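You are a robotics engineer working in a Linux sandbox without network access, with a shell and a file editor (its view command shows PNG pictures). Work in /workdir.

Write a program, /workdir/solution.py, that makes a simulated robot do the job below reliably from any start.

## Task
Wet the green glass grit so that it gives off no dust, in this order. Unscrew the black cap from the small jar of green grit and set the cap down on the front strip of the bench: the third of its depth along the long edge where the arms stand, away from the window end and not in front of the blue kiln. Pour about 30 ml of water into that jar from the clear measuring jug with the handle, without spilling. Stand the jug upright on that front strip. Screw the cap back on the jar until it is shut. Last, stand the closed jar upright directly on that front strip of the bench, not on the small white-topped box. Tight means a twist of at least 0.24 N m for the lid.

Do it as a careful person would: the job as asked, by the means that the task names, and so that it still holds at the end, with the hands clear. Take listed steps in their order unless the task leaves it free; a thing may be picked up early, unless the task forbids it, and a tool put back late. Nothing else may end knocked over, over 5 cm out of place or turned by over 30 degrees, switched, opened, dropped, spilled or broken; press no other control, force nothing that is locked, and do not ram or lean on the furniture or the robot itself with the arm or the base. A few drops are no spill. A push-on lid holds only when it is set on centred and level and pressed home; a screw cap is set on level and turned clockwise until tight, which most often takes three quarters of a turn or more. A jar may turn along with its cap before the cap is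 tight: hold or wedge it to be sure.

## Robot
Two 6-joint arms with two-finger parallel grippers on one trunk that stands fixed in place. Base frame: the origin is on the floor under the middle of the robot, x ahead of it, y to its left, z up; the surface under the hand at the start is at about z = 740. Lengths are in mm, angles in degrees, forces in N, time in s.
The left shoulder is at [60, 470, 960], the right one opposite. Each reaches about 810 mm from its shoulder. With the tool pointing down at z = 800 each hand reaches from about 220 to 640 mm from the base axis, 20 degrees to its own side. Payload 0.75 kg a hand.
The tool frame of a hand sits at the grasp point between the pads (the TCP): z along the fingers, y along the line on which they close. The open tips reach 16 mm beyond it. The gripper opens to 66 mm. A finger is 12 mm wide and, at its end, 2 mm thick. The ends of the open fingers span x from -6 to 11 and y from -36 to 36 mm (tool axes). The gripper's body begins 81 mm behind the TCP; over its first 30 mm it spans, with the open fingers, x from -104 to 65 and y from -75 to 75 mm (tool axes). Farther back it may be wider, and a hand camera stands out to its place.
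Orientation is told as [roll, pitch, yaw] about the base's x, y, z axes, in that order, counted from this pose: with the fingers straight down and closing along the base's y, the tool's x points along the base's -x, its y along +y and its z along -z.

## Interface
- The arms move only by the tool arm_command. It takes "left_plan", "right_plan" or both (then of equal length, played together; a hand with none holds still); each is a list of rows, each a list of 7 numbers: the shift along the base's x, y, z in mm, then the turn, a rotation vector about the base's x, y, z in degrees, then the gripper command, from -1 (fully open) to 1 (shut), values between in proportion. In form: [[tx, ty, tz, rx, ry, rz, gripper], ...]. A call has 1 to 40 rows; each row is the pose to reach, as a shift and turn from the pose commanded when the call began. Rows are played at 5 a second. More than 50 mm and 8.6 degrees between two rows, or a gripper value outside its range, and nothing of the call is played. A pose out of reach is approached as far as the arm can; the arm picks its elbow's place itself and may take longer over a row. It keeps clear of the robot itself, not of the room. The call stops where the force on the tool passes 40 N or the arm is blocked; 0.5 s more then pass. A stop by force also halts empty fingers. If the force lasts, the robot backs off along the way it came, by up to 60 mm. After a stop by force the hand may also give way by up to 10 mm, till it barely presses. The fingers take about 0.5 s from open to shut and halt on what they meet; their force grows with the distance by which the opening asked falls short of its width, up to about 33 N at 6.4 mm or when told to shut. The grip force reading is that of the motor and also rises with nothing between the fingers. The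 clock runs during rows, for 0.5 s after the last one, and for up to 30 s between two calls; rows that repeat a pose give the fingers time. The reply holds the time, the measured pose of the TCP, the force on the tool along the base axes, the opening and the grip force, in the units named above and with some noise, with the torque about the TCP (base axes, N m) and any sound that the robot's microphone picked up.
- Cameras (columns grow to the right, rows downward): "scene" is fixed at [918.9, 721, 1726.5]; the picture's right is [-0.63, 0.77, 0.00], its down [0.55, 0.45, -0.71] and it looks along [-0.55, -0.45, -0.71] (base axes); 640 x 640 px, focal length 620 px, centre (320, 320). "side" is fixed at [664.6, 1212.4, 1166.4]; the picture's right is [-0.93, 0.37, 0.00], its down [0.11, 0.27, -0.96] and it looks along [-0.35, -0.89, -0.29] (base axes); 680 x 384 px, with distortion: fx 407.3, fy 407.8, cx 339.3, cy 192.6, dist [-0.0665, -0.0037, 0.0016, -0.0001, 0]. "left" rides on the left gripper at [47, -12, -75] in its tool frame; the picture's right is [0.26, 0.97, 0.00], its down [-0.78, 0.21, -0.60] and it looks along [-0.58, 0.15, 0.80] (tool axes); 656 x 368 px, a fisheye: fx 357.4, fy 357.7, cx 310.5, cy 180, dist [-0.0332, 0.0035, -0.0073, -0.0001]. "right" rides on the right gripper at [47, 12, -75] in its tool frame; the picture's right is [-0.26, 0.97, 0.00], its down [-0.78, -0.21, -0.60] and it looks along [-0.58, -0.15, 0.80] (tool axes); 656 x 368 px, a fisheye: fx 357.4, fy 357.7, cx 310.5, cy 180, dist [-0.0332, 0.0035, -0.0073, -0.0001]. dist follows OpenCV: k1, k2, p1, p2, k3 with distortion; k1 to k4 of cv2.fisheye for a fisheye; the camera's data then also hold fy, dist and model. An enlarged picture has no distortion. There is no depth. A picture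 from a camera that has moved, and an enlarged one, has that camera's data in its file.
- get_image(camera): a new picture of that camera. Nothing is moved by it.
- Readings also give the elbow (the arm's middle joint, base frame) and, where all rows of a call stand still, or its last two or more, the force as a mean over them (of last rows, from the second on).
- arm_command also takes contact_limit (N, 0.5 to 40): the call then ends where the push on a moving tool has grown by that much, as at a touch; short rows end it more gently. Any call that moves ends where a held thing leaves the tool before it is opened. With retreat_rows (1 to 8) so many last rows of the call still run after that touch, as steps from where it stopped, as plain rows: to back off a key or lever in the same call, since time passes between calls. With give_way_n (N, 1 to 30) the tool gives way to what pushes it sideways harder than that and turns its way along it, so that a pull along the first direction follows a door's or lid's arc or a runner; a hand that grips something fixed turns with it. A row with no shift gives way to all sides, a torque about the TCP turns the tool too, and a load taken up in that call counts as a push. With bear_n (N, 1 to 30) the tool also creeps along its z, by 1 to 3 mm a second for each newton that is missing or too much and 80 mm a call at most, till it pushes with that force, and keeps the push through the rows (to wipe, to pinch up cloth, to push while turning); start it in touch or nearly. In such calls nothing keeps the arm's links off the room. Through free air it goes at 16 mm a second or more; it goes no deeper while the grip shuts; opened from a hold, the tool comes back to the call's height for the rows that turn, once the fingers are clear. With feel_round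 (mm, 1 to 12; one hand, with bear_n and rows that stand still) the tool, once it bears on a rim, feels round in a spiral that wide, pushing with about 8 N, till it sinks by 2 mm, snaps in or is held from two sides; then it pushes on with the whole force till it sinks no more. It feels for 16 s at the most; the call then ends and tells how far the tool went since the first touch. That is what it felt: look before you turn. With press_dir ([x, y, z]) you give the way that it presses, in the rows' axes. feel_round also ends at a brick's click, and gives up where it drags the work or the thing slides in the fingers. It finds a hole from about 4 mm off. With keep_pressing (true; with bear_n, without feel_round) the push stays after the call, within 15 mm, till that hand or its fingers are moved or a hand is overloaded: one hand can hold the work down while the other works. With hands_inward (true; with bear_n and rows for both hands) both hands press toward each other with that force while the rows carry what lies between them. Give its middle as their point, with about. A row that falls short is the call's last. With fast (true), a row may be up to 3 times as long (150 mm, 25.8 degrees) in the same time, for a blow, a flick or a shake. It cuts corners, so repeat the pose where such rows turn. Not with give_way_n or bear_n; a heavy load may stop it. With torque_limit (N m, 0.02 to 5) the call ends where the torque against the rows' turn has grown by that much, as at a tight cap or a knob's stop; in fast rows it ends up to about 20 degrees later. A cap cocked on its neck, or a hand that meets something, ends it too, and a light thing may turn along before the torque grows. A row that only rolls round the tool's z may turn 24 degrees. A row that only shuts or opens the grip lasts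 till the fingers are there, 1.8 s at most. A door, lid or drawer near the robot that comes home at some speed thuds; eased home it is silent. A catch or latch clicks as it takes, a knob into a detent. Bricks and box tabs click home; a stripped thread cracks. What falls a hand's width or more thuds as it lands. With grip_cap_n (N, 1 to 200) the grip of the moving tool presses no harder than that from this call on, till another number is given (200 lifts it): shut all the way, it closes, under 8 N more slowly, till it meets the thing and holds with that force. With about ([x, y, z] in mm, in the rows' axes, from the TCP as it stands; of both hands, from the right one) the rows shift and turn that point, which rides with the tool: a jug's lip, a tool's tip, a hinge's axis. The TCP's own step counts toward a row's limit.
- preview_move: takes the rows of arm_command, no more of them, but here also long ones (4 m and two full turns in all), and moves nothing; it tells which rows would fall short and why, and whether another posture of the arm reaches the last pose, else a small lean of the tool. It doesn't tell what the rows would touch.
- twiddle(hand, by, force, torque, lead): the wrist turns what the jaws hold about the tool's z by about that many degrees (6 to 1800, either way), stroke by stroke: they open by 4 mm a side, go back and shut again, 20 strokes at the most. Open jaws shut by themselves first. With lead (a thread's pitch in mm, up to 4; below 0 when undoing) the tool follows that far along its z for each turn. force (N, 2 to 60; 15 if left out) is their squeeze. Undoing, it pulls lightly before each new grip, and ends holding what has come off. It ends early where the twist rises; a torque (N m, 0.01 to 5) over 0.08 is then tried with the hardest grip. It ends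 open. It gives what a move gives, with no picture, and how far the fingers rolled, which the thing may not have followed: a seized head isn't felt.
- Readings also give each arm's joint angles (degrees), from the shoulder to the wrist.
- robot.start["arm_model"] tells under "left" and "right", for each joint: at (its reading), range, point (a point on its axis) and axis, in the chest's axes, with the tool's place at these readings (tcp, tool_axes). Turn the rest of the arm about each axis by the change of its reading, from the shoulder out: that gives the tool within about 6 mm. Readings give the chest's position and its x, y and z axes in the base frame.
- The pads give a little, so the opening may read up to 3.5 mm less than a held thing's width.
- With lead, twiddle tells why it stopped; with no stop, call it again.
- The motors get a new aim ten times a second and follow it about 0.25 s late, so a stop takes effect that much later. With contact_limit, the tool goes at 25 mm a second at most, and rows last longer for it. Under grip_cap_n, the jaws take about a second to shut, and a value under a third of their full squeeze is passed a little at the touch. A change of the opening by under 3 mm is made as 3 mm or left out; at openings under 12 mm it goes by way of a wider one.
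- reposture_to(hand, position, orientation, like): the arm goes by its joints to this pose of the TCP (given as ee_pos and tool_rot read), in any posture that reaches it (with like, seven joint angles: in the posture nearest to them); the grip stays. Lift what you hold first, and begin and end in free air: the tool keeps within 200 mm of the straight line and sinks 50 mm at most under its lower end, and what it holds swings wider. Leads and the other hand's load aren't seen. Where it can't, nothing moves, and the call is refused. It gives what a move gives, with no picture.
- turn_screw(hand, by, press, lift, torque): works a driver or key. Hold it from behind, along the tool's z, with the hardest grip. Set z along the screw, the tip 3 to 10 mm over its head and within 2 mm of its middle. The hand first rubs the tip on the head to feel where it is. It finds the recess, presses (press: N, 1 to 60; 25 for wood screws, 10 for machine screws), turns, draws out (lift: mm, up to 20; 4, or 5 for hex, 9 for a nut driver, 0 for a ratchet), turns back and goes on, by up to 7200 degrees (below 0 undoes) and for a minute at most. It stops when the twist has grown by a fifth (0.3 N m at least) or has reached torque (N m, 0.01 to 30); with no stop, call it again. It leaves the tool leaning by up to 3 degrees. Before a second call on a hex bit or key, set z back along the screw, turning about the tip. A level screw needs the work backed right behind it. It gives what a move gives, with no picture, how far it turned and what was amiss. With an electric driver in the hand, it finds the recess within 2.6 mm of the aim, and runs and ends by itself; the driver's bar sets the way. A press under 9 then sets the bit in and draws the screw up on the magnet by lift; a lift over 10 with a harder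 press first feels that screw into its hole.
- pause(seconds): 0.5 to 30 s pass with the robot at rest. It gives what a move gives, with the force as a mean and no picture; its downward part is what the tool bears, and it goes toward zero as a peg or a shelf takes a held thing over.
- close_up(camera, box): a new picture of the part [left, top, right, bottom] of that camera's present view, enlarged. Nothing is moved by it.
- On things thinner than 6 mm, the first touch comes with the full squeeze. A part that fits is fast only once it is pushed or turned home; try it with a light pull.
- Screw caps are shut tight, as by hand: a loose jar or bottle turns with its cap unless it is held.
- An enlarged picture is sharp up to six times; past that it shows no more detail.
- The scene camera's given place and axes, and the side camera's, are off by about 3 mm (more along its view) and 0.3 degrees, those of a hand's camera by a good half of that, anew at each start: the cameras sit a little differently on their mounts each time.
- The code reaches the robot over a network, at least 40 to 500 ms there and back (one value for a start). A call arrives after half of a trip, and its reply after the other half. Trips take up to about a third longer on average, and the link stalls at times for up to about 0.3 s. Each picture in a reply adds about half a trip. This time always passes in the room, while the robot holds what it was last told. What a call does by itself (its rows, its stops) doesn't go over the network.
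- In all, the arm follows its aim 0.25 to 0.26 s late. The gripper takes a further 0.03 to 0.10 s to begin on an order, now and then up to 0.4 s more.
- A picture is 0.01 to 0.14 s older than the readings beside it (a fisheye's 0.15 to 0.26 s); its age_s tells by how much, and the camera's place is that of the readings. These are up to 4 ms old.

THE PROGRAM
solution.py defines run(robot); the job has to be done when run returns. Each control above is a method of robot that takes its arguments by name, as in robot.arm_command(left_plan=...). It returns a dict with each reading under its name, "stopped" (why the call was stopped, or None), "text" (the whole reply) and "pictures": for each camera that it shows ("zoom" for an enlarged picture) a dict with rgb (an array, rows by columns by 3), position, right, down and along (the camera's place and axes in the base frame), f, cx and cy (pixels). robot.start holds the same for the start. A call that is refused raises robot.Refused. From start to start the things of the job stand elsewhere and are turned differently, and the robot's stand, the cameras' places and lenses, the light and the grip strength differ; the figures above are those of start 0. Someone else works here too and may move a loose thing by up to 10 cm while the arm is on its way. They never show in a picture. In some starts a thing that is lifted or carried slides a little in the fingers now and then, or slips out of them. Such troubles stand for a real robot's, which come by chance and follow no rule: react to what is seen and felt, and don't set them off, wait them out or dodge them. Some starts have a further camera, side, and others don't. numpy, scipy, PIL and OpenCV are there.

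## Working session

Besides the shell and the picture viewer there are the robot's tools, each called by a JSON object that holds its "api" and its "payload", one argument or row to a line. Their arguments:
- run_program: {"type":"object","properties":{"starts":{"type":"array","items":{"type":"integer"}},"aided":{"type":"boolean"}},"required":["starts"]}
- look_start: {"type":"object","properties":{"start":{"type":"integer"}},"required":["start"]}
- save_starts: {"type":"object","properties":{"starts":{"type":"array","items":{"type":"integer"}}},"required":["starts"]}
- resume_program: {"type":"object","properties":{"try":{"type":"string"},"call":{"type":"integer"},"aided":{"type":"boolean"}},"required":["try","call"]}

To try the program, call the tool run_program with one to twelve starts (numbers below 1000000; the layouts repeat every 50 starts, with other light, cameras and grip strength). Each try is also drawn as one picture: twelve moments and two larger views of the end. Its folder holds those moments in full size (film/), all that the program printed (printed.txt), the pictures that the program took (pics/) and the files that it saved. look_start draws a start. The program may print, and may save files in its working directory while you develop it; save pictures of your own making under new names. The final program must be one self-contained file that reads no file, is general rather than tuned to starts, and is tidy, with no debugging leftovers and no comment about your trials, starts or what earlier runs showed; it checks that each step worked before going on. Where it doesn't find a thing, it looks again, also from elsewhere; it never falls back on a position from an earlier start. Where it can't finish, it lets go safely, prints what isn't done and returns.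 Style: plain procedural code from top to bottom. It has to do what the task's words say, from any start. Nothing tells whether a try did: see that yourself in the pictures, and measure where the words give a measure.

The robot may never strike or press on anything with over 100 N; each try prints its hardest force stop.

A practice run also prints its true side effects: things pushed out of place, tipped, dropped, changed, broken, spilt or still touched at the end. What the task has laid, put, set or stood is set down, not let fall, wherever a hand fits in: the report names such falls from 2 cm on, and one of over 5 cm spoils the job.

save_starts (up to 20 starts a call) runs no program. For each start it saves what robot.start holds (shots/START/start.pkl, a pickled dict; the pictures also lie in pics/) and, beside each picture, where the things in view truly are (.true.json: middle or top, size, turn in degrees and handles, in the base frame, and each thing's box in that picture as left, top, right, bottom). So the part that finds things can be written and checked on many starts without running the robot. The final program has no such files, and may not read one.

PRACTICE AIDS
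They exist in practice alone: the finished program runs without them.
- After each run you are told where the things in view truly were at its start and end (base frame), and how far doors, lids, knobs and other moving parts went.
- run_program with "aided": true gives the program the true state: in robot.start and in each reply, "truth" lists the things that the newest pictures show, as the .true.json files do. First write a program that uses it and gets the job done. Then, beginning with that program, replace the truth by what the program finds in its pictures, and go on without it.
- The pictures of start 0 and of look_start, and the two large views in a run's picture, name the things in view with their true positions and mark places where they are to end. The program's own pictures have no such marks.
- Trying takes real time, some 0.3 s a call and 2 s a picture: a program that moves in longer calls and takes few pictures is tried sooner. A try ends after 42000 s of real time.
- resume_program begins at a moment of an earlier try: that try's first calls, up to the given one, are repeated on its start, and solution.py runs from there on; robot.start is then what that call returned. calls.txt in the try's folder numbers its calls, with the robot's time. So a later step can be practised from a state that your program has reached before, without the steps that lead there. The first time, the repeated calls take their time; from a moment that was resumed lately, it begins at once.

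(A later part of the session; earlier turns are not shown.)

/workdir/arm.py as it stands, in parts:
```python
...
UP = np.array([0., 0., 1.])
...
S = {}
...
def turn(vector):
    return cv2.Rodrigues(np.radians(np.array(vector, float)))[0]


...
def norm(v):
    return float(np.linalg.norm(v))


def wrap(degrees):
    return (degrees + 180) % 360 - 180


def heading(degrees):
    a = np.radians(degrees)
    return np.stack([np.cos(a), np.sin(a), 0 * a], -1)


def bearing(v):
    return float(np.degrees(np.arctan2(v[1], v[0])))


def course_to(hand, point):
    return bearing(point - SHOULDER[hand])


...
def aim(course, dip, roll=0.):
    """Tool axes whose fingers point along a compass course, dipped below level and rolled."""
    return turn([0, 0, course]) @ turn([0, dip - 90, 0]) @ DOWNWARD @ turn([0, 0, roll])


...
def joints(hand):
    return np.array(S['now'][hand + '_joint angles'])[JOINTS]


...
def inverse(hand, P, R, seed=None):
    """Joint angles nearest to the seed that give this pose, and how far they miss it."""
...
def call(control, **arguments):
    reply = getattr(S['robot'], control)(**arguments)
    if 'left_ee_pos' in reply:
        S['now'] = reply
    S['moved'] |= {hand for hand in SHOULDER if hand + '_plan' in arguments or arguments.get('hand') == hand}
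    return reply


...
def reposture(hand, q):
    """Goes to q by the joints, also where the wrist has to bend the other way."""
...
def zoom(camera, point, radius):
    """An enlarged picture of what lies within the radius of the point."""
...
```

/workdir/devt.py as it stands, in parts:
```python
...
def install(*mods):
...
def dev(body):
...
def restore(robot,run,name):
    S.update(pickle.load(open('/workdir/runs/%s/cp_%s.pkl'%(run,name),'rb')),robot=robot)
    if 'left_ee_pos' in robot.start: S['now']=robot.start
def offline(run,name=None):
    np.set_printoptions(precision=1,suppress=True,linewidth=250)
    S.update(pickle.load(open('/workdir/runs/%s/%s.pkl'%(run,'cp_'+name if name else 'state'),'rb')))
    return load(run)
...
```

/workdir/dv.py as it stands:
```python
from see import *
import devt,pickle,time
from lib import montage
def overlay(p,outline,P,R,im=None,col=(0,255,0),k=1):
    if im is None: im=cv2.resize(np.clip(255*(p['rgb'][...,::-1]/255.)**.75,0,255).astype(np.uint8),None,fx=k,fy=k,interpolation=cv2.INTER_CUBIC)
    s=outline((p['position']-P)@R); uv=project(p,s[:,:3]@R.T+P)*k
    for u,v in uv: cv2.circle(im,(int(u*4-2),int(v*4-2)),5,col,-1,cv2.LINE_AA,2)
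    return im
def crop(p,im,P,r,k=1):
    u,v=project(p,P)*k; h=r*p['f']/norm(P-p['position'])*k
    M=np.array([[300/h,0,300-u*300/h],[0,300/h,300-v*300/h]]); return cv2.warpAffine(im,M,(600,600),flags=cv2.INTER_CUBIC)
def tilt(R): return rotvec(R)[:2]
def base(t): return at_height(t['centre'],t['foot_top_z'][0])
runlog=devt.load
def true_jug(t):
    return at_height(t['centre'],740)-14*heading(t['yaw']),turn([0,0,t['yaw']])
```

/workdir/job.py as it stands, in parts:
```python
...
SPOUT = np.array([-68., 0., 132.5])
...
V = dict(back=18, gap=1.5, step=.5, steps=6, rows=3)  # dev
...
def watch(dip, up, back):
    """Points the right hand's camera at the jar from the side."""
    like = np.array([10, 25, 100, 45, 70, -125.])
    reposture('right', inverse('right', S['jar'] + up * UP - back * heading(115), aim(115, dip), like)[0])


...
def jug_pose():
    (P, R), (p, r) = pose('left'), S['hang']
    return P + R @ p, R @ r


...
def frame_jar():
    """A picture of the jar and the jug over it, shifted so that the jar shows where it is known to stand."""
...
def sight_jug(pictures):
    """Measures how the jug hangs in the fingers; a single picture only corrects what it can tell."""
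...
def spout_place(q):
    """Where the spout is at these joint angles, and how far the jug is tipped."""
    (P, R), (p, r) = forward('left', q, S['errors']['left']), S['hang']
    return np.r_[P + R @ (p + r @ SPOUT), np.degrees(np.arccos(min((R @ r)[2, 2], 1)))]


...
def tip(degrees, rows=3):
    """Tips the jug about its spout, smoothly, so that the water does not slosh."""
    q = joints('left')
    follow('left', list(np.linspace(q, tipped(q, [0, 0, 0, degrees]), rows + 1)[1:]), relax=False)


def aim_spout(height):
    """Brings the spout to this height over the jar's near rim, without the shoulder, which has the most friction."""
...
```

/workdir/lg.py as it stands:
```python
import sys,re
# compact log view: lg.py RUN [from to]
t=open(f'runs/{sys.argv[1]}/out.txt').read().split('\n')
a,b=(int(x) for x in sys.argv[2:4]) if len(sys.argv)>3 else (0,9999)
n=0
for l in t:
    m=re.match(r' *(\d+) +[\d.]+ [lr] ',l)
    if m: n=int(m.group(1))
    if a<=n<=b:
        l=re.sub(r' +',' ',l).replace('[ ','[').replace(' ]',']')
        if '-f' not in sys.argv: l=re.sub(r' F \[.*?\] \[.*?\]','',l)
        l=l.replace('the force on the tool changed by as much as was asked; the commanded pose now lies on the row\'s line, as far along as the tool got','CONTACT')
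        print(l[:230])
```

```bash
cd /workdir && sed -n '/^def pour()/,/^def return_jug/p' job_026.py && ls runs | tail -30 && cat t22.py t23.py t24.py t27.py
```

```text
def pour():
    """Tips the jug little by little and watches the water rise in the jar until it holds 30 ml."""
    picture, width, least = zoom('right', S['jar'] + 35 * UP, 60), opening('left'), S['level']
    foot = fit([picture], open_jar_outline, S['jar'], LEVEL, [1.5, 1.5, 1.5, 0, 0, 0])[0]
    foot = S['jar'] + across(picture, foot, foot - S['jar'])
    before = greenness(picture, foot)

    def gauge():
        now = greenness(zoom('right', S['jar'] + 35 * UP, 60), foot)
        if np.corrcoef(before.ravel(), now.ravel())[0, 1] < .6:
            raise Missed('the jar is no longer where it was')
        S['level'] = water_line(before, now, least)
        print('   tilt', round(tilt, 1), round(np.degrees(np.arccos(jug_pose()[1][2, 2])), 2), 'lip', jug_pose()[0] + jug_pose()[1] @ LIP - S['jar'], 'level', round(S['level'], 1), 't', S['now']['t'])  # dev
        if abs(opening('left') - width) > 1:
            raise Missed('the jug has shifted in the fingers')
    tilt, steepest = 56., 86.
    for _ in range(4):
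        rate = 0.
        while S['level'] + 1.2 * rate < FILL - .5 and tilt < steepest:
            level, then, wet = S['level'], S['now']['t'], S['level'] > least + .5
            if rate < 1.2:
                tilt += .5 if wet else 1.2
                tip(tilt)
            else:
                call('pause', seconds=.5)
            gauge()
            rate = max(S['level'] - level, 0) / (S['now']['t'] - then)
            if S['level'] > least + 2:
                steepest = min(steepest, tilt + 4)
        tip(tilt - 4)
        call('pause', seconds=1.5)
        gauge()
        if S['level'] > FILL - 1.5:
            return
        tilt -= 1.5
    raise Stuck('the water in the jar does not rise to 30 ml')


def return_jug():
011_start34
012_start34
013_start34
014_start0
014_start3
014_start7
015_start0
015_start3
016_start0
017_start0
018_start0
019_start0
020_start0
021_start0
022_start0
023_start0
024_start0
025_start1
026_start2
026_start4
027_start10
027_start11
027_start12
027_start13
027_start15
027_start3
027_start5
027_start6
027_start8
027_start9
from dv import *
import sys
def unroll(p,foot):
    points = foot + 23.5 * heading(bearing(p['position'] - foot) + np.arange(-50, 50, .5)) + WALL[:, None, None] * UP
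    colour = np.log(cv2.GaussianBlur(p['rgb'].astype(np.float32), (0, 0), 1.2) + 8)
    return sample(colour, project(p, points))
def register(before,now):
    m=8
    s=cv2.matchTemplate(now,before[m:-m,m:-m],cv2.TM_CCOEFF_NORMED)
    s=cv2.resize(s,None,fx=5,fy=5,interpolation=cv2.INTER_CUBIC)
    _,best,_,(u,v)=cv2.minMaxLoc(s)
    d=(np.array([u,v])-2)/5-m
    return cv2.warpAffine(now,np.float32([[1,0,-d[0]],[0,1,-d[1]]]),now.shape[::-1],borderMode=cv2.BORDER_REPLICATE),best,d
def series(run):
    L=runlog(run); devt.offline(run,'brought')
    idx=[i for i,e in enumerate(L) if e['tag'] in('pour','gauge')]
    p=L[idx[0]]['picture']
    foot = fit([p], open_jar_outline, S['jar'], LEVEL, [1.5, 1.5, 1.5, 0, 0, 0])[0]
    foot = S['jar'] + across(p, foot, foot - S['jar'])
    return [unroll(L[i]['picture'],foot) for i in idx],idx
if __name__=='__main__':
    rows=[]
    for run in ('026_start2','026_start4'):
        U,idx=series(run); G=[u@np.float32([-1,2,-1]) for u in U]; ims=[]
        for g,i in list(zip(G,idx))[-10:]:
            now,c,d=register(G[0],g); before=G[0]
            green=before-np.percentile(before,10)
            w=np.clip(green,0,.5)**2
            paled=(before-now)/np.maximum(green,.15)
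            prof=(np.clip(paled,-.1,.7)*w).sum(1)/(w.sum(1)+2)
            im=cv2.applyColorMap(np.clip(60+280*paled,0,255).astype(np.uint8),cv2.COLORMAP_JET)
            im=np.ascontiguousarray(cv2.resize((im*np.clip(green/.4,0.15,1)[...,None]).astype(np.uint8)[::-1],(260,390)))
            pl=np.full((390,130,3),40,np.uint8)
            for z in range(5,28,5): y=int(390-(z-2)*15); pl[y]=90; cv2.putText(pl,str(z),(105,y),0,.4,(255,255,255),1)
            for a in (0,.25,.5): pl[:,int(10+a*200)]=90
            cv2.polylines(pl,[np.int32(np.c_[10+prof*200,390-(WALL-2)*15])],False,(0,255,255),1)
            im=np.hstack([im,pl]); cv2.putText(im,'%d %.2f %s'%(i,c,d),(2,12),0,.45,(255,255,255),1); ims.append(im)
        rows+=[np.hstack(ims[:5]),np.hstack(ims[5:])]
    cv2.imwrite('view/a.png',np.vstack(rows))
from dv import *
import sys
ims=[]
for run in sys.argv[1:]:
    L=runlog(run)
    idx=[i for i,e in enumerate(L) if e['tag'] in('wet_grit','stand_jug')]
    for i in idx:
        e=L[i]; p=e['picture']
        if e['camera']=='left_zoom': continue
        P,R=true_jug(e['truth']['measuring jug'])
        P,R,m=locate(p,jug_body_outline,P,12) if 0 else fit([p],lambda eye:np.r_[jug_body_outline(eye),arc(49.8,1,*visible_half(eye,50),40)],P,LEVEL,[4,4,0,0,0,0])
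        zs=np.linspace(45,-5,500); an=np.linspace(-75,75,450)
        g=P+(jug_wall(zs)-2.4)[:,None,None]*heading(bearing(p['position']-P)+an)+zs[:,None,None]*UP
        im=sample(p['rgb'],project(p,g))[...,::-1].astype(float); im=np.ascontiguousarray(np.clip(128+2.5*(im-im.mean((0,1))),0,255).astype(np.uint8))
        for z in range(0,45,5):
            v=int((45-z)*10); im[v,::6]=(0,255,255); cv2.putText(im,str(z),(2,v-2),0,.4,(0,255,255),1)
        cv2.putText(im,'%s %s %s %.2f'%(run,e['tag'],e['camera'],m),(30,14),0,.45,(255,255,255),1); ims.append(im)
cv2.imwrite('view/a.png',np.vstack([np.hstack(ims[k:k+4]) for k in range(0,len(ims),4)]))
from dv import *
L=runlog('026_start4')
for k in ('measuring jug','green frit jar','lid'): print(L[-1]['truth'].get(k))
print(L[-1]['truth'].keys())
# static capacity against tilt
z=np.arange(2.9,145,.25); x=np.arange(-75,60,.25); y=np.arange(0,60,.5)+.25
X,Y=np.meshgrid(x,y); r=np.hypot(X,Y); phi=np.degrees(np.arctan2(Y,-X))
def inner(z,phi): 
    s=np.interp(z,[118,124,129,135,140,145],[0,.07,.3,.62,.86,1]); return 47.9+z*9.7/145+12.6*s*np.exp(-(phi/16.5)**2)
for t in (60,64,66,68,69,70,71,72,73,74,75,76,78,80):
    a=np.radians(t); crest=max(-inner(z,0)*np.sin(a)+z*np.cos(a))
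    print(t,[round(sum(((r<inner(k,phi))&(X*np.sin(a)+k*np.cos(a)<crest+h)).sum() for k in z[::2])*.25*.5*.5*2/1000) for h in (0,2,4)])
from dv import *
import sys
def side(q,foot,z0=-5,z1=105,half=50,k=3.2):
    right=np.cross(foot-q['position'],UP); right/=norm(right)
    g=foot+np.linspace(-half,half,int(2*half*k))[None,:,None]*right+np.linspace(z1,z0,int((z1-z0)*k))[:,None,None]*UP
    return np.ascontiguousarray(np.clip(255*(sample(q['rgb'],project(q,g))[...,::-1]/255.)**.7,0,255).astype(np.uint8))
if __name__=='__main__':
    rows=[]
    for run in sys.argv[2:]:
        L=devt.offline(run,'brought'); idx=[i for i,e in enumerate(L) if e['tag']=='gauge']
        a,b=(int(x) for x in sys.argv[1].split(':'))
        ims=[]
        for i in idx[a:b or None]:
            im=side(L[i]['picture'],S['jar'],45,105,42,4.7); cv2.putText(im,'%s %d'%(run[4:],i),(4,16),0,.5,(0,255,255),1); ims.append(im)
        ims+=[0*ims[0]]*(-len(ims)%5)
        rows+=[np.hstack(ims[k:k+5]) for k in range(0,len(ims),5)]
    cv2.imwrite('view/a.png',np.vstack(rows))
```

```bash
cd /workdir && ls runs/027_start3 runs/027_start3/film && cat runs/027_start3/printed.txt | head -40 && tail -5 runs/027_start3/calls.txt && python lg.py 027_start3 100 200 | cut -c1-200
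```

```text
runs/027_start3:
calls.txt
cp_after.pkl
cp_brought.pkl
cp_jug.pkl
cp_near.pkl
cp_open_jar.pkl
cp_poured.pkl
cp_ready_jug.pkl
cp_survey.pkl
cp_wet_grit.pkl
film
film.png
log.stream
out.txt
pics
printed.txt
solution.py
state.pkl

runs/027_start3/film:
00_0s.png
01_12s.png
02_29s.png
03_49s.png
04_71s.png
05_91s.png
06_112s.png
07_134s.png
08_158s.png
09_189s.png
10_222s.png
11_259s.png
/workdir/runs/027_start3
175 254.0 s arm_command
176 257.6 s reposture_to
177 258.1 s close_up
178 258.6 s close_up
179 258.7 s close_up
101 169.0 l move<take_jug [508.6 303.7 835.6] q [25.9 39.5 130.9 16.2 -76.9 1.4] o 36.0
102 171.0 l fingers<grip [508.8 304.1 835.3] q [25.8 39.5 130.9 16.2 -76.7 1.9] o 8.5
 true jug [499, 214, 813, 77, 0]
103 172.8 l move<shift [509. 303.9 857.3] q [25.8 34.5 132.4 16.4 -72.8 -0.5] o 8.4
 true jug [498, 216, 829, 76, 4]
CHECKPOINT jug 103 real 476
104 174.9 l move<shift [506.9 305.9 984.3] q [25.7 8.2 134.2 20.8 -49. -8.5] o 8.4
 true jug [496, 218, 955, 76, 4]
105 178.9 l travel<bring_jug [539.9 -53. 998.1] q [50. 41.9 72. 33.9 -22.3 -22.] o 8.4
 true jug [495, -125, 976, 50, 0]
106 182.9 l bring_jug<wet_grit [522.7 -74.2 1011.8] q [55.2 43.9 67.2 55.7 -28.5 -91.4] o 8.4
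 true jug [507, -112, 936, 51, 50]
CHECKPOINT near 106 real 495
 frame [0.1 0.1 -0.7] [0.2 -0.2 -0.3] 0.73
108 184.7 r reposture<watch [493.4 -346.4 857.3] q [-4.6 47.7 76. 49.6 94.3 -136.4] o 65.8
 frame [-0.3 -0.3 1.] [-0.4 0. 1.] 0.62
 jug [7.1 -2.2 2.3] [-0.3 -0.1 0.4] 0.36 [0.3, 0.41]
110 189.0 l move<bring_jug [503.7 -75.2 1002.6] q [60.1 45.3 62.4 85. -37.6 -124.4] o 8.4
 true jug [490, -103, 923, 51, 57]
 frame [-0.5 0.4 1.6] [-0.3 0.2 1.6] 0.61
 jug [0.4 1.4 1.2] [0.4 0.4 0.1] 0.48 [0.48]
 spout miss [-1.3 -0.5 -7.9]
112 190.8 l aim_spout<bring_jug [498.2 -74.5 997.3] q [60.6 45.4 65.3 76.8 -39.4 -115.4] o 7.9
 true jug [487, -105, 918, 58, 56]
 spout miss [-0.2 2.1 -3.1]
113 192.2 l aim_spout<bring_jug [500.9 -70.3 991.8] q [60.3 45.4 65.6 78.3 -39.3 -116.5] o 7.9
 true jug [488, -103, 913, 58, 54]
 spout miss [-1.9 -2.6 2.4]
114 193.6 l aim_spout<bring_jug [498.1 -73.2 994.4] q [60.5 45.4 65.6 77.2 -39.3 -115.8] o 7.9
 true jug [486, -106, 916, 58, 54]
 spout miss [0.5 -0.2 0.4]
CHECKPOINT brought 114 real 564
116 195.6 l tip<pour [497.4 -76.2 997.5] q [60.5 45.3 65.6 75.2 -38.8 -116.1] o 7.9
 true jug [487, -108, 918, 58, 56]
 tilt 58.23 spout [11. 14.7 74.9] level 2.4 1.0 t 195.6
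118 197.3 l tip<pour [496.2 -80.2 1001.2] q [60.5 45.3 65.5 73.1 -38.3 -116.3] o 7.9
 true jug [487, -109, 921, 58, 57]
 tilt 59.98 spout [11.2 14.4 74.8] level 2.4 1.0 t 197.3
120 199.0 l tip<pour [493.4 -85.9 1006.3] q [60.6 45.3 65.5 69.6 -37.6 -116.2] o 7.9
 true jug [487, -113, 925, 58, 60]
 tilt 62.65 spout [10.6 14.1 74.7] level 2.4 1.0 t 199.0
122 200.4 l tip<pour [492.6 -87.4 1008.3] q [60.6 45.3 65.5 68.6 -37.5 -116.4] o 7.9
 true jug [488, -113, 927, 58, 61]
 tilt 63.67 spout [11. 14.6 74.6] level 2.4 1.0 t 200.4
124 201.8 l tip<pour [490.9 -91. 1011.2] q [60.7 45.3 65.5 66.3 -37. -115.4] o 7.9
 true jug [487, -116, 929, 58, 62]
 tilt 64.54 spout [9.7 13. 76.] level 2.4 0.99 t 201.8
126 203.1 l tip<pour [490.8 -92. 1011.3] q [60.6 45.3 65.5 66.1 -36.7 -115.9] o 7.9
 tilt 65.18 spout [10. 13.4 74.9] level 2.4 0.99 t 203.1
128 204.6 l tip<pour [489.6 -93.9 1014.2] q [60.6 45.3 65.4 64.5 -36.5 -116.] o 7.9
 true jug [488, -117, 932, 59, 64]
 tilt 66.57 spout [10.5 14.2 75.3] level 2.4 0.99 t 204.6
130 206.2 l tip<pour [488.3 -96.5 1016.4] q [60.6 45.3 65.4 63. -36.2 -115.7] o 7.9
 true jug [488, -119, 933, 59, 65]
 tilt 67.52 spout [10.2 13.7 75.8] level 2.4 0.99 t 206.2
132 207.5 l tip<pour [487.2 -98.4 1018.3] q [60.6 45.4 65.4 61.3 -36. -115.4] o 7.9
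 true jug [488, -119, 935, 60, 66]
 tilt 68.71 spout [10.7 13.7 75.8] level 2.4 0.99 t 207.5
134 208.9 l tip<pour [485.7 -100.7 1020.2] q [60.6 45.3 65.4 59.6 -35.8 -114.8] o 7.9
 true jug [488, -121, 937, 60, 67]
 tilt 69.53 spout [10.5 13. 76.3] level 2.4 0.99 t 208.9
136 210.2 l tip<pour [484.6 -102.5 1020.4] q [60.6 45.4 65.4 58.8 -35.4 -114.9] o 7.9
 tilt 70.33 spout [9.5 13.2 75.4] level 2.4 0.99 t 210.2
138 211.5 l tip<pour [483. -104.7 1022.8] q [60.7 45.4 65.4 57. -35.3 -114.5] o 7.9
 true jug [487, -123, 940, 61, 69]
 tilt 71.5 spout [9.9 13. 76.] level 2.4 0.99 t 211.5
140 212.9 l tip<pour [481.6 -106.7 1024.2] q [60.7 45.4 65.4 55.7 -35. -114.3] o 7.9
 tilt 72.42 spout [9.6 13. 75.9] level 4.6 0.97 t 212.9
142 214.2 l tip<pour [480.9 -107.5 1023.7] q [60.7 45.4 65.5 55.4 -34.7 -114.3] o 7.9
 true jar [428, -201, 842, -90, 0] jug [486, -125, 940, 61, 70]
 tilt 72.69 spout [8.7 13.2 74.9] level 5.2 0.98 t 214.2
144 215.6 l tip<pour [479.9 -109.3 1025.6] q [60.6 45.4 65.5 53.7 -34.6 -113.3] o 7.9
 true jug [486, -127, 942, 63, 71]
 tilt 73.19 spout [8.8 11.6 76.4] level 6.2 0.95 t 215.6
146 216.9 l tip<pour [478.9 -110.5 1026.4] q [60.6 45.4 65.5 52.8 -34.4 -113.5] o 7.9
 tilt 74.18 spout [9. 12.7 75.7] level 6.8 0.97 t 216.9
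148 218.2 l tip<pour [478.9 -110.5 1026.1] q [60.6 45.4 65.5 53. -34.4 -114.] o 7.9
 tilt 74.5 spout [9.5 13.5 74.8] level 9.4 0.97 t 218.2
150 219.5 l tip<pour [477.8 -111.9 1027.3] q [60.7 45.4 65.5 51.9 -34.2 -113.5] o 7.9
 true jug [486, -128, 944, 64, 73]
 tilt 74.96 spout [9.1 12.9 75.5] level 13.6 0.94 t 219.5
152 220.9 l tip<pour [477. -112.8 1027.5] q [60.7 45.4 65.5 51.3 -34. -113.4] o 7.9
 tilt 75.39 spout [8.6 13. 75.] level 15.6 0.9 t 220.9
154 222.3 r pour<wet_grit [491.2 -346.7 853.8] q [-4.7 48.3 76.4 49.9 94.5 -136.5] o 65.8
 tilt 75.46 spout [8.6 12.8 75.3] level 18.8 0.91 t 222.3
156 223.7 r pour<wet_grit [490.9 -346.7 853.7] q [-4.7 48.3 76.4 49.9 94.5 -136.5] o 65.8
 tilt 75.46 spout [8.6 12.7 75.5] level 19.6 0.9 t 223.7
158 225.0 l tip<pour [481.9 -106.7 1022.9] q [60.6 45.4 65.4 56.3 -34.6 -114.4] o 7.9
 true jug [486, -125, 939, 60, 69]
 tilt 71.96 spout [8.4 12.9 75.3] level 20.8 0.89 t 225.0
160 226.8 r pour<wet_grit [490.9 -346.8 853.6] q [-4.7 48.3 76.4 49.9 94.5 -136.5] o 65.8
 tilt 71.96 spout [8.7 12.8 75.4] level 20.8 0.9 t 226.8
CHECKPOINT poured 161 real 1313
CHECKPOINT wet_grit 161 real 1313
162 229.0 l tip<return_jug [498.3 -73.7 993.8] q [60.5 45.4 65.5 77.5 -39.2 -116.2] o 7.9
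 true jug [485, -107, 915, 58, 54]
163 230.8 l move<shift [497.8 -72.7 995.8] q [60.6 45. 65.1 80.3 -39. -119.9] o 7.9
 true jug [485, -104, 917, 57, 54]
164 232.9 l move<return_jug [522.1 -69.5 1003.2] q [54.6 43.4 69.6 50.7 -28.4 -82.5] o 7.9
 true jug [501, -114, 931, 53, 43]
165 236.4 l return_jug<after [533. -51.5 1000.] q [50.3 40.7 74.1 31.5 -23.3 -20.4] o 7.5
 true jug [482, -116, 974, 45, 3]
166 240.5 l travel<return_jug [508.1 307.6 975.3] q [25.7 11.1 134.7 20. -54. -7.8] o 6.3
 true jug [494, 221, 945, 77, 5]
167 242.3 l move<set_down [506.2 303.1 860.4] q [25.9 34.1 133. 16. -73.5 -1.7] o 6.3
 true jug [490, 217, 829, 76, 5]
168 245.5 l move<set_down [514.2 307. 836.4] q [25.4 40.8 129.7 16.7 -78.7 3.] o 6.3
 >> ["stopped in row 13 (left hand): CONTACT"]
 true jug [497, 218, 813, 76, 0]
169 246.9 l fingers<withdraw [514.3 307. 835.3] q [25.4 40.8 129.7 16.7 -78.5 2.4] o 36.3
170 249.2 l move<withdraw [453.7 321.3 848.1] q [29. 36.6 142.7 20.1 -86.8 4.4] o 36.3
171 250.5 r reposture<watch [489.4 -343.5 969.1] q [5.7 25.3 75.4 22. 89. -113.8] o 65.8
174 252.2 l fingers<gape [453. 321.4 848.1] q [29.1 36.5 142.8 20.1 -86.8 4.4] o 66.0
175 254.0 l move<rise [451.5 322. 1000.2] q [29.1 -1.6 145.4 25.5 -53.2 -8.7] o 66.0
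176 257.6 l reposture<go [363.6 286.2 1059.6] q [31.3 0.9 89.6 2.4 87.9 4.5] o 66.0
 examine left jug [482.2 214.6 744.5] [-2.5 2.5 4.5] 76 0.66
CHECKPOINT after 179 real 1406
Done.
```

```bash
cd /workdir && cat > t28.py <<'E'
from dv import *
import sys
for run in sys.argv[1:]:
    L=devt.offline(run,'brought')
    idx=[i for i,e in enumerate(L) if e['tag']=='gauge']
    print(run)
    for i in (idx[0],idx[-5]):
        e=L[i]
        print(e['truth']['measuring jug']); print(e['truth']['green frit jar'])
E
python t28.py 027_start6 027_start9; cat runs/027_start6/out.txt | grep -n "true\|tilt" | sed -n '25,70p'
```

```text
027_start6
{'name': 'measuring jug', 'centre': [448.0, -55.0, 916.0], 'size': [173.0, 120.0, 145.0], 'yaw': 54.0, 'tilt': 57, 'foot_top_z': [803.0, 1029.0], 'handles': [[470.0, -25.0, 987.0]]}
{'name': 'green frit jar', 'centre': [380.0, -151.0, 842.0], 'size': [52.0, 52.0, 73.0], 'yaw': -90.0, 'tilt': 0, 'foot_top_z': [806.0, 879.0]}
{'name': 'measuring jug', 'centre': [448.0, -71.0, 938.0], 'size': [173.0, 120.0, 145.0], 'yaw': 58.0, 'tilt': 70, 'foot_top_z': [827.0, 1049.0], 'handles': [[457.0, -52.0, 1016.0]]}
{'name': 'green frit jar', 'centre': [379.0, -151.0, 842.0], 'size': [52.0, 52.0, 73.0], 'yaw': -89.0, 'tilt': 0, 'foot_top_z': [806.0, 879.0]}
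027_start9
{'name': 'measuring jug', 'centre': [442.0, -47.0, 916.0], 'size': [173.0, 120.0, 145.0], 'yaw': 56.0, 'tilt': 57, 'foot_top_z': [803.0, 1028.0], 'handles': [[463.0, -16.0, 987.0]]}
{'name': 'green frit jar', 'centre': [379.0, -151.0, 842.0], 'size': [52.0, 52.0, 73.0], 'yaw': -91.0, 'tilt': 0, 'foot_top_z': [806.0, 879.0]}
{'name': 'measuring jug', 'centre': [445.0, -76.0, 943.0], 'size': [173.0, 120.0, 145.0], 'yaw': 64.0, 'tilt': 74, 'foot_top_z': [833.0, 1053.0], 'handles': [[450.0, -58.0, 1022.0]]}
{'name': 'green frit jar', 'centre': [379.0, -151.0, 842.0], 'size': [52.0, 52.0, 73.0], 'yaw': -90.0, 'tilt': 0, 'foot_top_z': [806.0, 879.0]}
140:         true  jug [461, -53, 935, 47, 52]
147:         true  jug [446, -54, 921, 51, 56]
152:         true  jug [446, -56, 918, 54, 56]
155:         true  jug [449, -53, 915, 54, 56]
158:         true  jug [447, -54, 914, 54, 55]
165:         true  jug [448, -55, 916, 54, 57]
166:   tilt 58.03 spout [12.8 18.2 76.3] level 2.4 1.0 t 162.2
168:         true  jug [448, -57, 919, 54, 58]
169:   tilt 59.78 spout [13.3 18.4 75.6] level 2.4 1.0 t 164.0
171:         true  jug [449, -59, 922, 54, 60]
172:   tilt 62.08 spout [13.2 19.2 75.5] level 2.4 0.99 t 165.8
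174:   tilt 63.04 spout [13.4 19.4 75.1] level 2.4 0.99 t 167.2
176:         true  jug [449, -61, 925, 55, 62]
177:   tilt 64.3 spout [13.4 19.3 75.1] level 2.4 0.99 t 168.5
179:         true  jug [449, -62, 927, 55, 63]
180:   tilt 65.57 spout [13.2 19.1 75.3] level 2.4 0.99 t 169.9
182:   tilt 65.95 spout [13.4 19.3 74.8] level 2.4 0.99 t 171.2
184:         true  jug [449, -64, 930, 55, 65]
185:   tilt 67.17 spout [13.5 19.3 75. ] level 2.4 0.99 t 172.7
187:   tilt 68.13 spout [13.1 19.6 75.1] level 2.4 0.99 t 174.0
189:         true  jug [449, -67, 933, 56, 67]
190:   tilt 69.32 spout [13.3 19.4 75.3] level 2.4 0.99 t 175.4
192:   tilt 69.83 spout [13.2 19.5 75.1] level 4.4 0.96 t 176.7
194:         true  jug [449, -68, 935, 57, 68]
195:   tilt 70.48 spout [13.3 19.5 75.4] level 4.6 0.96 t 178.1
197:   tilt 70.9 spout [13.3 19.8 75.1] level 5.8 0.94 t 179.5
199:         true  jug [448, -70, 936, 57, 69]
200:   tilt 71.79 spout [12.9 19.8 75.1] level 7.8 0.93 t 180.9
202:   tilt 72.16 spout [13.  19.5 75.3] level 11.2 0.94 t 182.3
204:         true  jug [448, -70, 938, 58, 70]
205:   tilt 72.57 spout [13.1 19.6 75.1] level 14.0 0.93 t 183.7
207:   tilt 72.81 spout [13.  19.9 75.1] level 15.8 0.9 t 185.0
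209:         true  jar [379, -152, 842, -89, 0]
210:   tilt 72.91 spout [13.1 19.9 75.2] level 18.4 0.92 t 186.5
212:   tilt 73.01 spout [13.3 19.5 75.3] level 20.6 0.9 t 187.9
214:         true  jug [448, -68, 934, 56, 67]
215:   tilt 69.9 spout [12.9 19.7 75.1] level 22.2 0.83 t 189.3
217:   tilt 69.72 spout [12.7 19.9 74.8] level 22.2 0.84 t 191.0
221:         true  jug [447, -53, 912, 54, 55]
223:         true  jug [446, -51, 916, 53, 55]
225:         true  jug [458, -62, 932, 50, 43]
227:         true  jug [444, -72, 977, 48, 1]
229:         true  jug [426, 177, 942, 66, 8]
231:         true  jug [423, 180, 826, 65, 8]
234:         true  jug [427, 175, 812, 66, 0]
```

```bash
cd /workdir && cat > t28.py <<'E'
from dv import *
import sys
from job import SPOUT
def jug_true(t,H):
    c=np.array(t['centre']); h=np.array(t['handles'][0])-c
    def f(x):
        R=turn([0,0,x[0]])@turn([0,x[1],0])@turn([0,0,x[2]])
        return np.r_[R@H-h, wrap(bearing(R[:,0])-t['yaw'])/1., (np.degrees(np.arccos(R[2,2]))-t['tilt'])*1.]
    r=least_squares(f,[t['yaw'],-t['tilt'],0]); x=r.x
    R=turn([0,0,x[0]])@turn([0,x[1],0])@turn([0,0,x[2]])
    return c-R@np.array([14,0,72.5]),R,x,norm(r.fun)
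if __name__=='__main__':
  for run in sys.argv[1:]:
    L=devt.offline(run,'brought')
    t=L[0]['truth']['measuring jug']; H=(np.array(t['handles'][0])-t['centre'])@turn([0,0,t['yaw']]); 
    H=np.array([np.hypot(H[0],H[1]),0,H[2]])
    idx=[i for i,e in enumerate(L) if e['tag']=='gauge']
    print(run,H)
    out=[]
    for i in idx[-12:]:
        e=L[i]; P,R,x,res=jug_true(e['truth']['measuring jug'],H); jar=base(e['truth']['green frit jar'])
        d=(P+R@SPOUT-jar)@turn([0,0,x[0]])
        out.append(np.r_[d,x,res])
    out=np.array(out); print('  back,side,z',out[:,:3].mean(0),out[:,:3].std(0),'dir,tilt,roll',out[-5,3:6],'roll',out[:,5].mean(),'res',out[:,6].mean())
E
python t28.py 026_start2 026_start4 027_start3 027_start5 027_start6 027_start8 027_start9
```

```text
026_start2 [81.  0.  8.]
  back,side,z [21.4 -1.3 79.7] [0.8 4.4 1.8] dir,tilt,roll [ 39.5 -72.3  -2. ] roll -1.8818198964820525 res 1.161042344291556
026_start4 [80.9  0.   8. ]
  back,side,z [21.7  2.5 78.8] [0.8 4.3 1.5] dir,tilt,roll [ 43.4 -66.7   1. ] roll -0.24862264588077718 res 0.780313709084484
027_start3 [80.  0.  8.]
  back,side,z [10.2  3.9 78.4] [0.7 3.5 0.7] dir,tilt,roll [ 41.1 -72.7   7.1] roll 5.964697200174794 res 0.7805277003540171
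027_start5 [80.1  0.   8. ]
  back,side,z [21.2  8.7 75.5] [1.3 4.3 0.3] dir,tilt,roll [ 41.2 -72.9   2.3] roll 2.14676330648845 res 0.531125439067298
027_start6 [81.2  0.   8. ]
  back,side,z [21.   6.2 75.5] [0.6 2.6 0.5] dir,tilt,roll [ 41.4 -70.3   5.8] roll 5.398611254369773 res 0.9819537213393575
027_start8 [80.8  0.   8. ]
  back,side,z [13.8  9.1 76.4] [0.8 6.3 0.4] dir,tilt,roll [ 52.5 -72.8  -1. ] roll 0.7951429878470725 res 0.5883768972699919
027_start9 [81.  0.  8.]
  back,side,z [18.5  6.  75.9] [0.8 3.3 0.3] dir,tilt,roll [ 36.1 -73.9   8.3] roll 6.855276580855545 res 0.8322438631487522
```

```bash
cd /workdir && python t27.py -10:0 027_start5 026_start4
```

```text
(no output)
```

View /workdir/view/a.png

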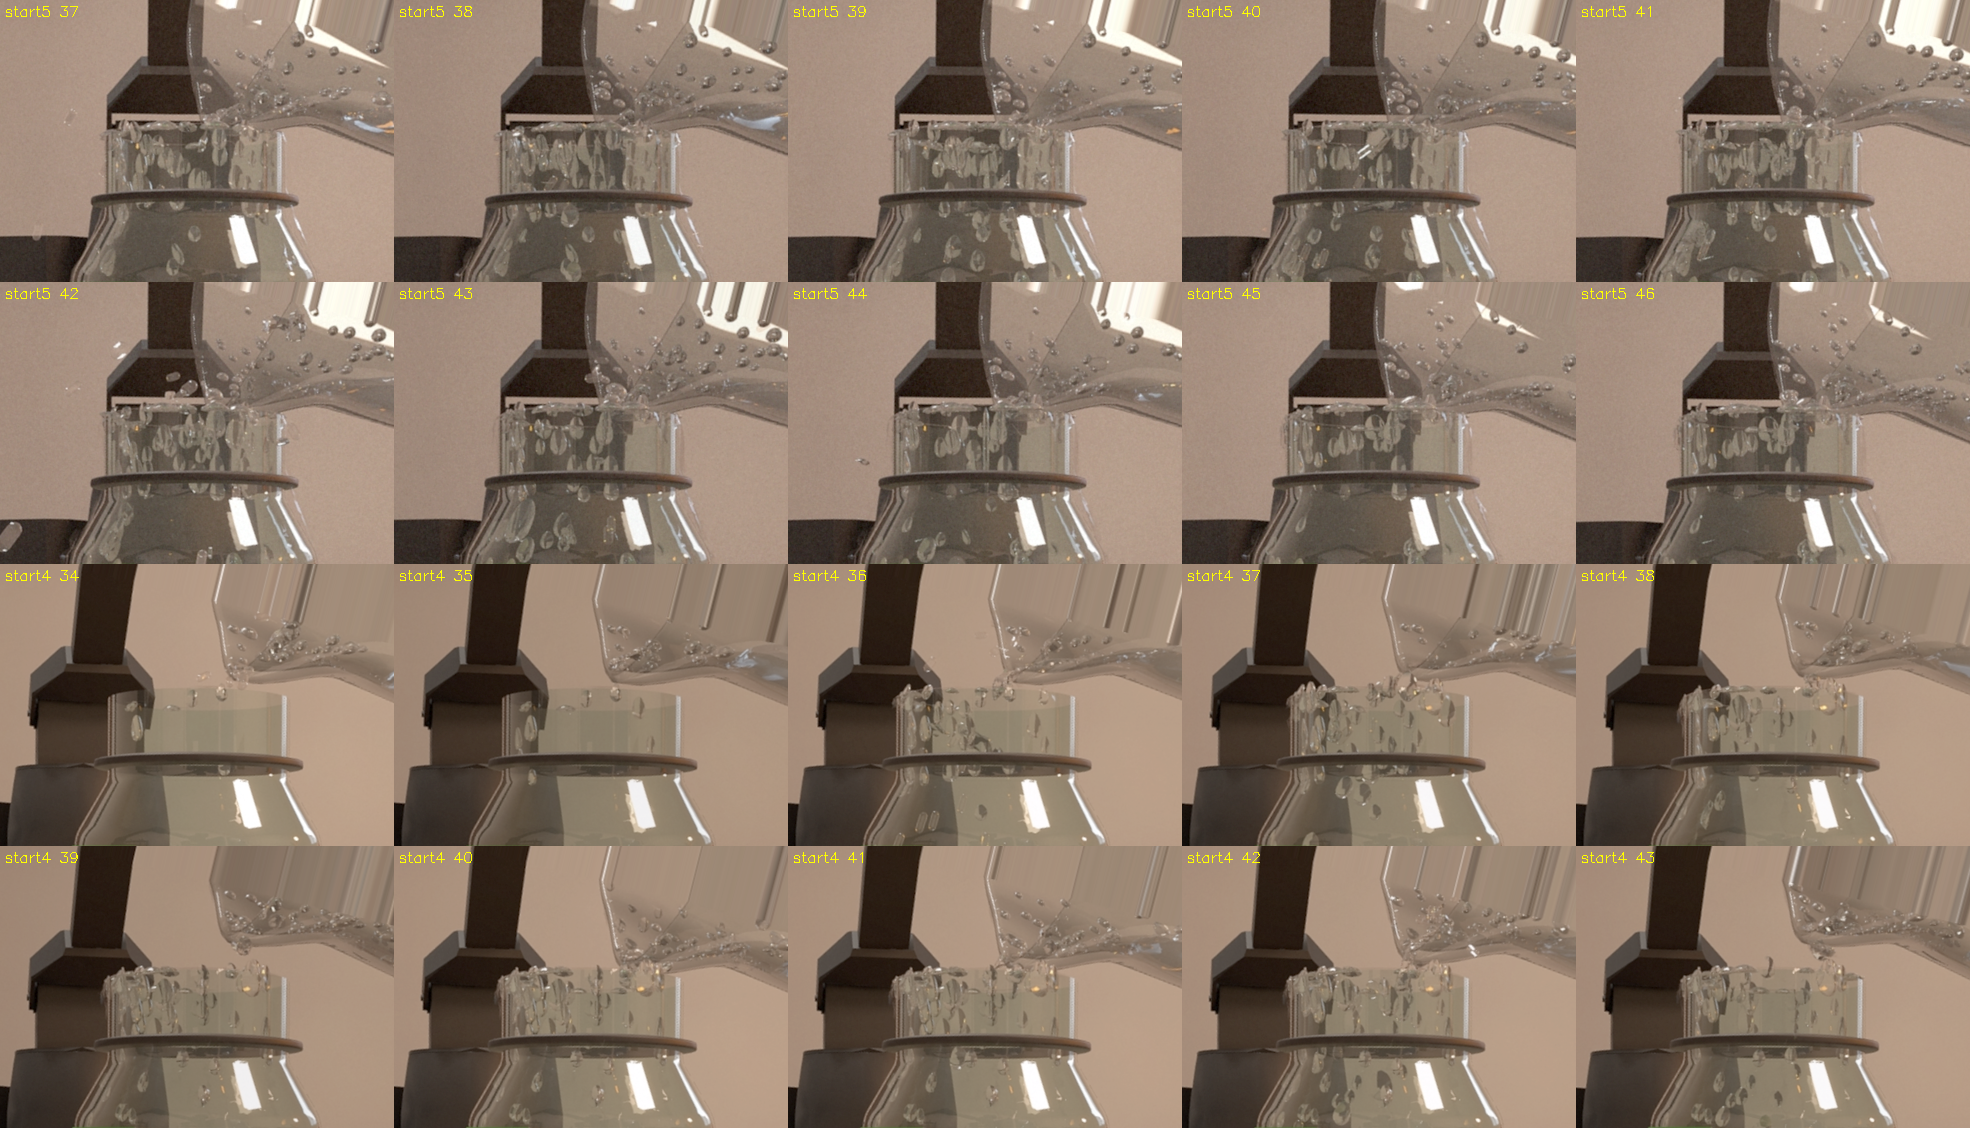

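```bash
cd /workdir && cat > exp.py <<'E'
import sys,os,re
import numpy as np, arm, see, job, devt
from job import *
def front():
    c=course_to('left',S['jar'])+112
    reposture('right', inverse('right', S['jar'] + 175 * UP - 150 * heading(c), aim(c, 66), np.array([40, 10, 110, 0, 70, 0.]))[0])
def tilt(): return spout_place(joints('left'))[3]
def shot(): 
    job.zoom('right', S['jar'] + 42 * UP, 60); print('   tilt',round(tilt(),2),'spout', jug_pose()[0] + jug_pose()[1] @ SPOUT - S['jar'],'t',S['now']['t'])
def resight():
    side=job.frame_jar()
    front(); a=job.frame_jar()
    job.sight_jug([side,a])
    job.watch(27,55,170)
def ramp(to,rate):
    d=to-tilt(); job.tip(d,max(1,int(round(abs(d)/rate*5))))
def trial(back,gap,top,rate,hold,start=68.):
    job.V.update(back=back)
    ramp(64,4); resight(); job.aim_spout(gap); job.sight_jug([job.frame_jar()]); job.aim_spout(gap)
    shot(); ramp(start,2); shot(); ramp(top,rate); shot()
    for _ in range(hold): shot()
    ramp(64,10); shot(); job.call('pause',seconds=1); shot()
E
cat > solution.py <<'E'
import sys,os,re; sys.path.insert(0,'/workdir')
import numpy as np, arm, see, job, devt, exp
from arm import S, UP
def run(robot):
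    print(os.getcwd())
    devt.restore(robot,'027_start6','brought'); devt.install(see,job)
    devt.dev(lambda: exp.trial(27,1.5,74,2.5,1))
E
grep -n CHECKPOINT runs/027_start6/out.txt; sed -i "s/in('wet_grit','stand_jug')/in('wet_grit','stand_jug','after')/" t23.py
```

```text
6:CHECKPOINT survey 5 real 9
35:CHECKPOINT ready_jug 25 real 52
117:CHECKPOINT open_jar 66 real 201
134:CHECKPOINT jug 84 real 239
141:CHECKPOINT near 87 real 253
163:CHECKPOINT brought 97 real 359
218:CHECKPOINT poured 140 real 1201
219:CHECKPOINT wet_grit 140 real 1201
242:CHECKPOINT after 158 real 1316
```

{"api": "resume_program", "payload": {
  "try": "027_start6",
  "call": 97,
  "aided": true
}}

```text
start 6: the program ran to its end; ended at 189 s after 22 calls; force stops 0; side effects: water jug tipped; water jug is still touched; picture: runs/028_start6/film.png
truly, at the start (base frame, mm): green frit jar middle [380.0, -150.0, 842.0], turned -90.0 degrees; lid middle [380.0, -150.0, 876.0], turned -90.0 degrees; bench front strip top [400.0, 150.0, 740.0], turned -90.0 degrees; measuring jug middle [438.0, 218.0, 812.0], turned 86.0 degrees; dark lens box middle [380.0, -150.0, 773.0], turned -90.0 degrees; ultraviolet lamp slider middle [555.0, -29.0, 769.0], slid to -0.0 (shut 0.0, open 8.0); ultraviolet hand lamp middle [555.0, -27.0, 754.0], turned -90.0 degrees
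truly, at the end (base frame, mm): green frit jar middle [380.0, -151.0, 842.0], turned -90.0 degrees; lid middle [395.0, -315.0, 746.0], turned -112.0 degrees; bench front strip top [400.0, 150.0, 740.0], turned -90.0 degrees; measuring jug middle [453.0, -60.0, 930.0], turned 56.0 degrees; scrap glass tin middle [600.0, -335.0, 770.0], turned -90.0 degrees; dark lens box middle [380.0, -150.0, 773.0], turned -90.0 degrees; quench jar middle [625.0, -230.0, 790.0], turned -90.0 degrees; lid middle [635.0, -145.0, 810.0], turned -90.0 degrees; coral frit jar middle [635.0, -145.0, 776.0], turned -90.0 degrees; ultraviolet lamp slider middle [555.0, -29.0, 769.0], slid to -0.0 (shut 0.0, open 8.0); ultraviolet hand lamp middle [555.0, -27.0, 754.0], turned -90.0 degrees; lid middle [650.0, -80.0, 810.0], turned -90.0 degrees; cobalt frit jar middle [650.0, -80.0, 776.0], turned -90.0 degrees; frit dish middle [685.0, 5.0, 753.0], turned -90.0 degrees; kiln rod flap middle [634.0, -600.0, 843.0], turned to -0.0 degrees (shut 0.0, open 120.0); kiln door middle [660.0, -584.0, 918.0], turned to 0.0 degrees (shut 0.0, open 92.0)
truly, parts that move: ultraviolet lamp slider slides from 0 (shut) to 8 (open) mm: -0 at the start, -0 to -0 on the way, -0 at the end; lighter button slides from 0 (shut) to 6 (open) mm: -0 at the start, -0 to -0 on the way, -0 at the end; tweezer arm turns from 0 (shut) to 5 (open) degrees: -0 at the start, -0 to -0 on the way, -0 at the end; kiln door turns from 0 (shut) to 92 (open) degrees: 0 at the start, 0 to 0 on the way, 0 at the end; kiln rod flap turns from 0 (shut) to 120 (open) degrees: -0 at the start, -0 to -0 on the way, -0 at the end; top drawer slides from 0 (shut) to 290 (open) mm: 0 at the start, 0 to 0 on the way, 0 at the end
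/workdir/runs/028_start6
```

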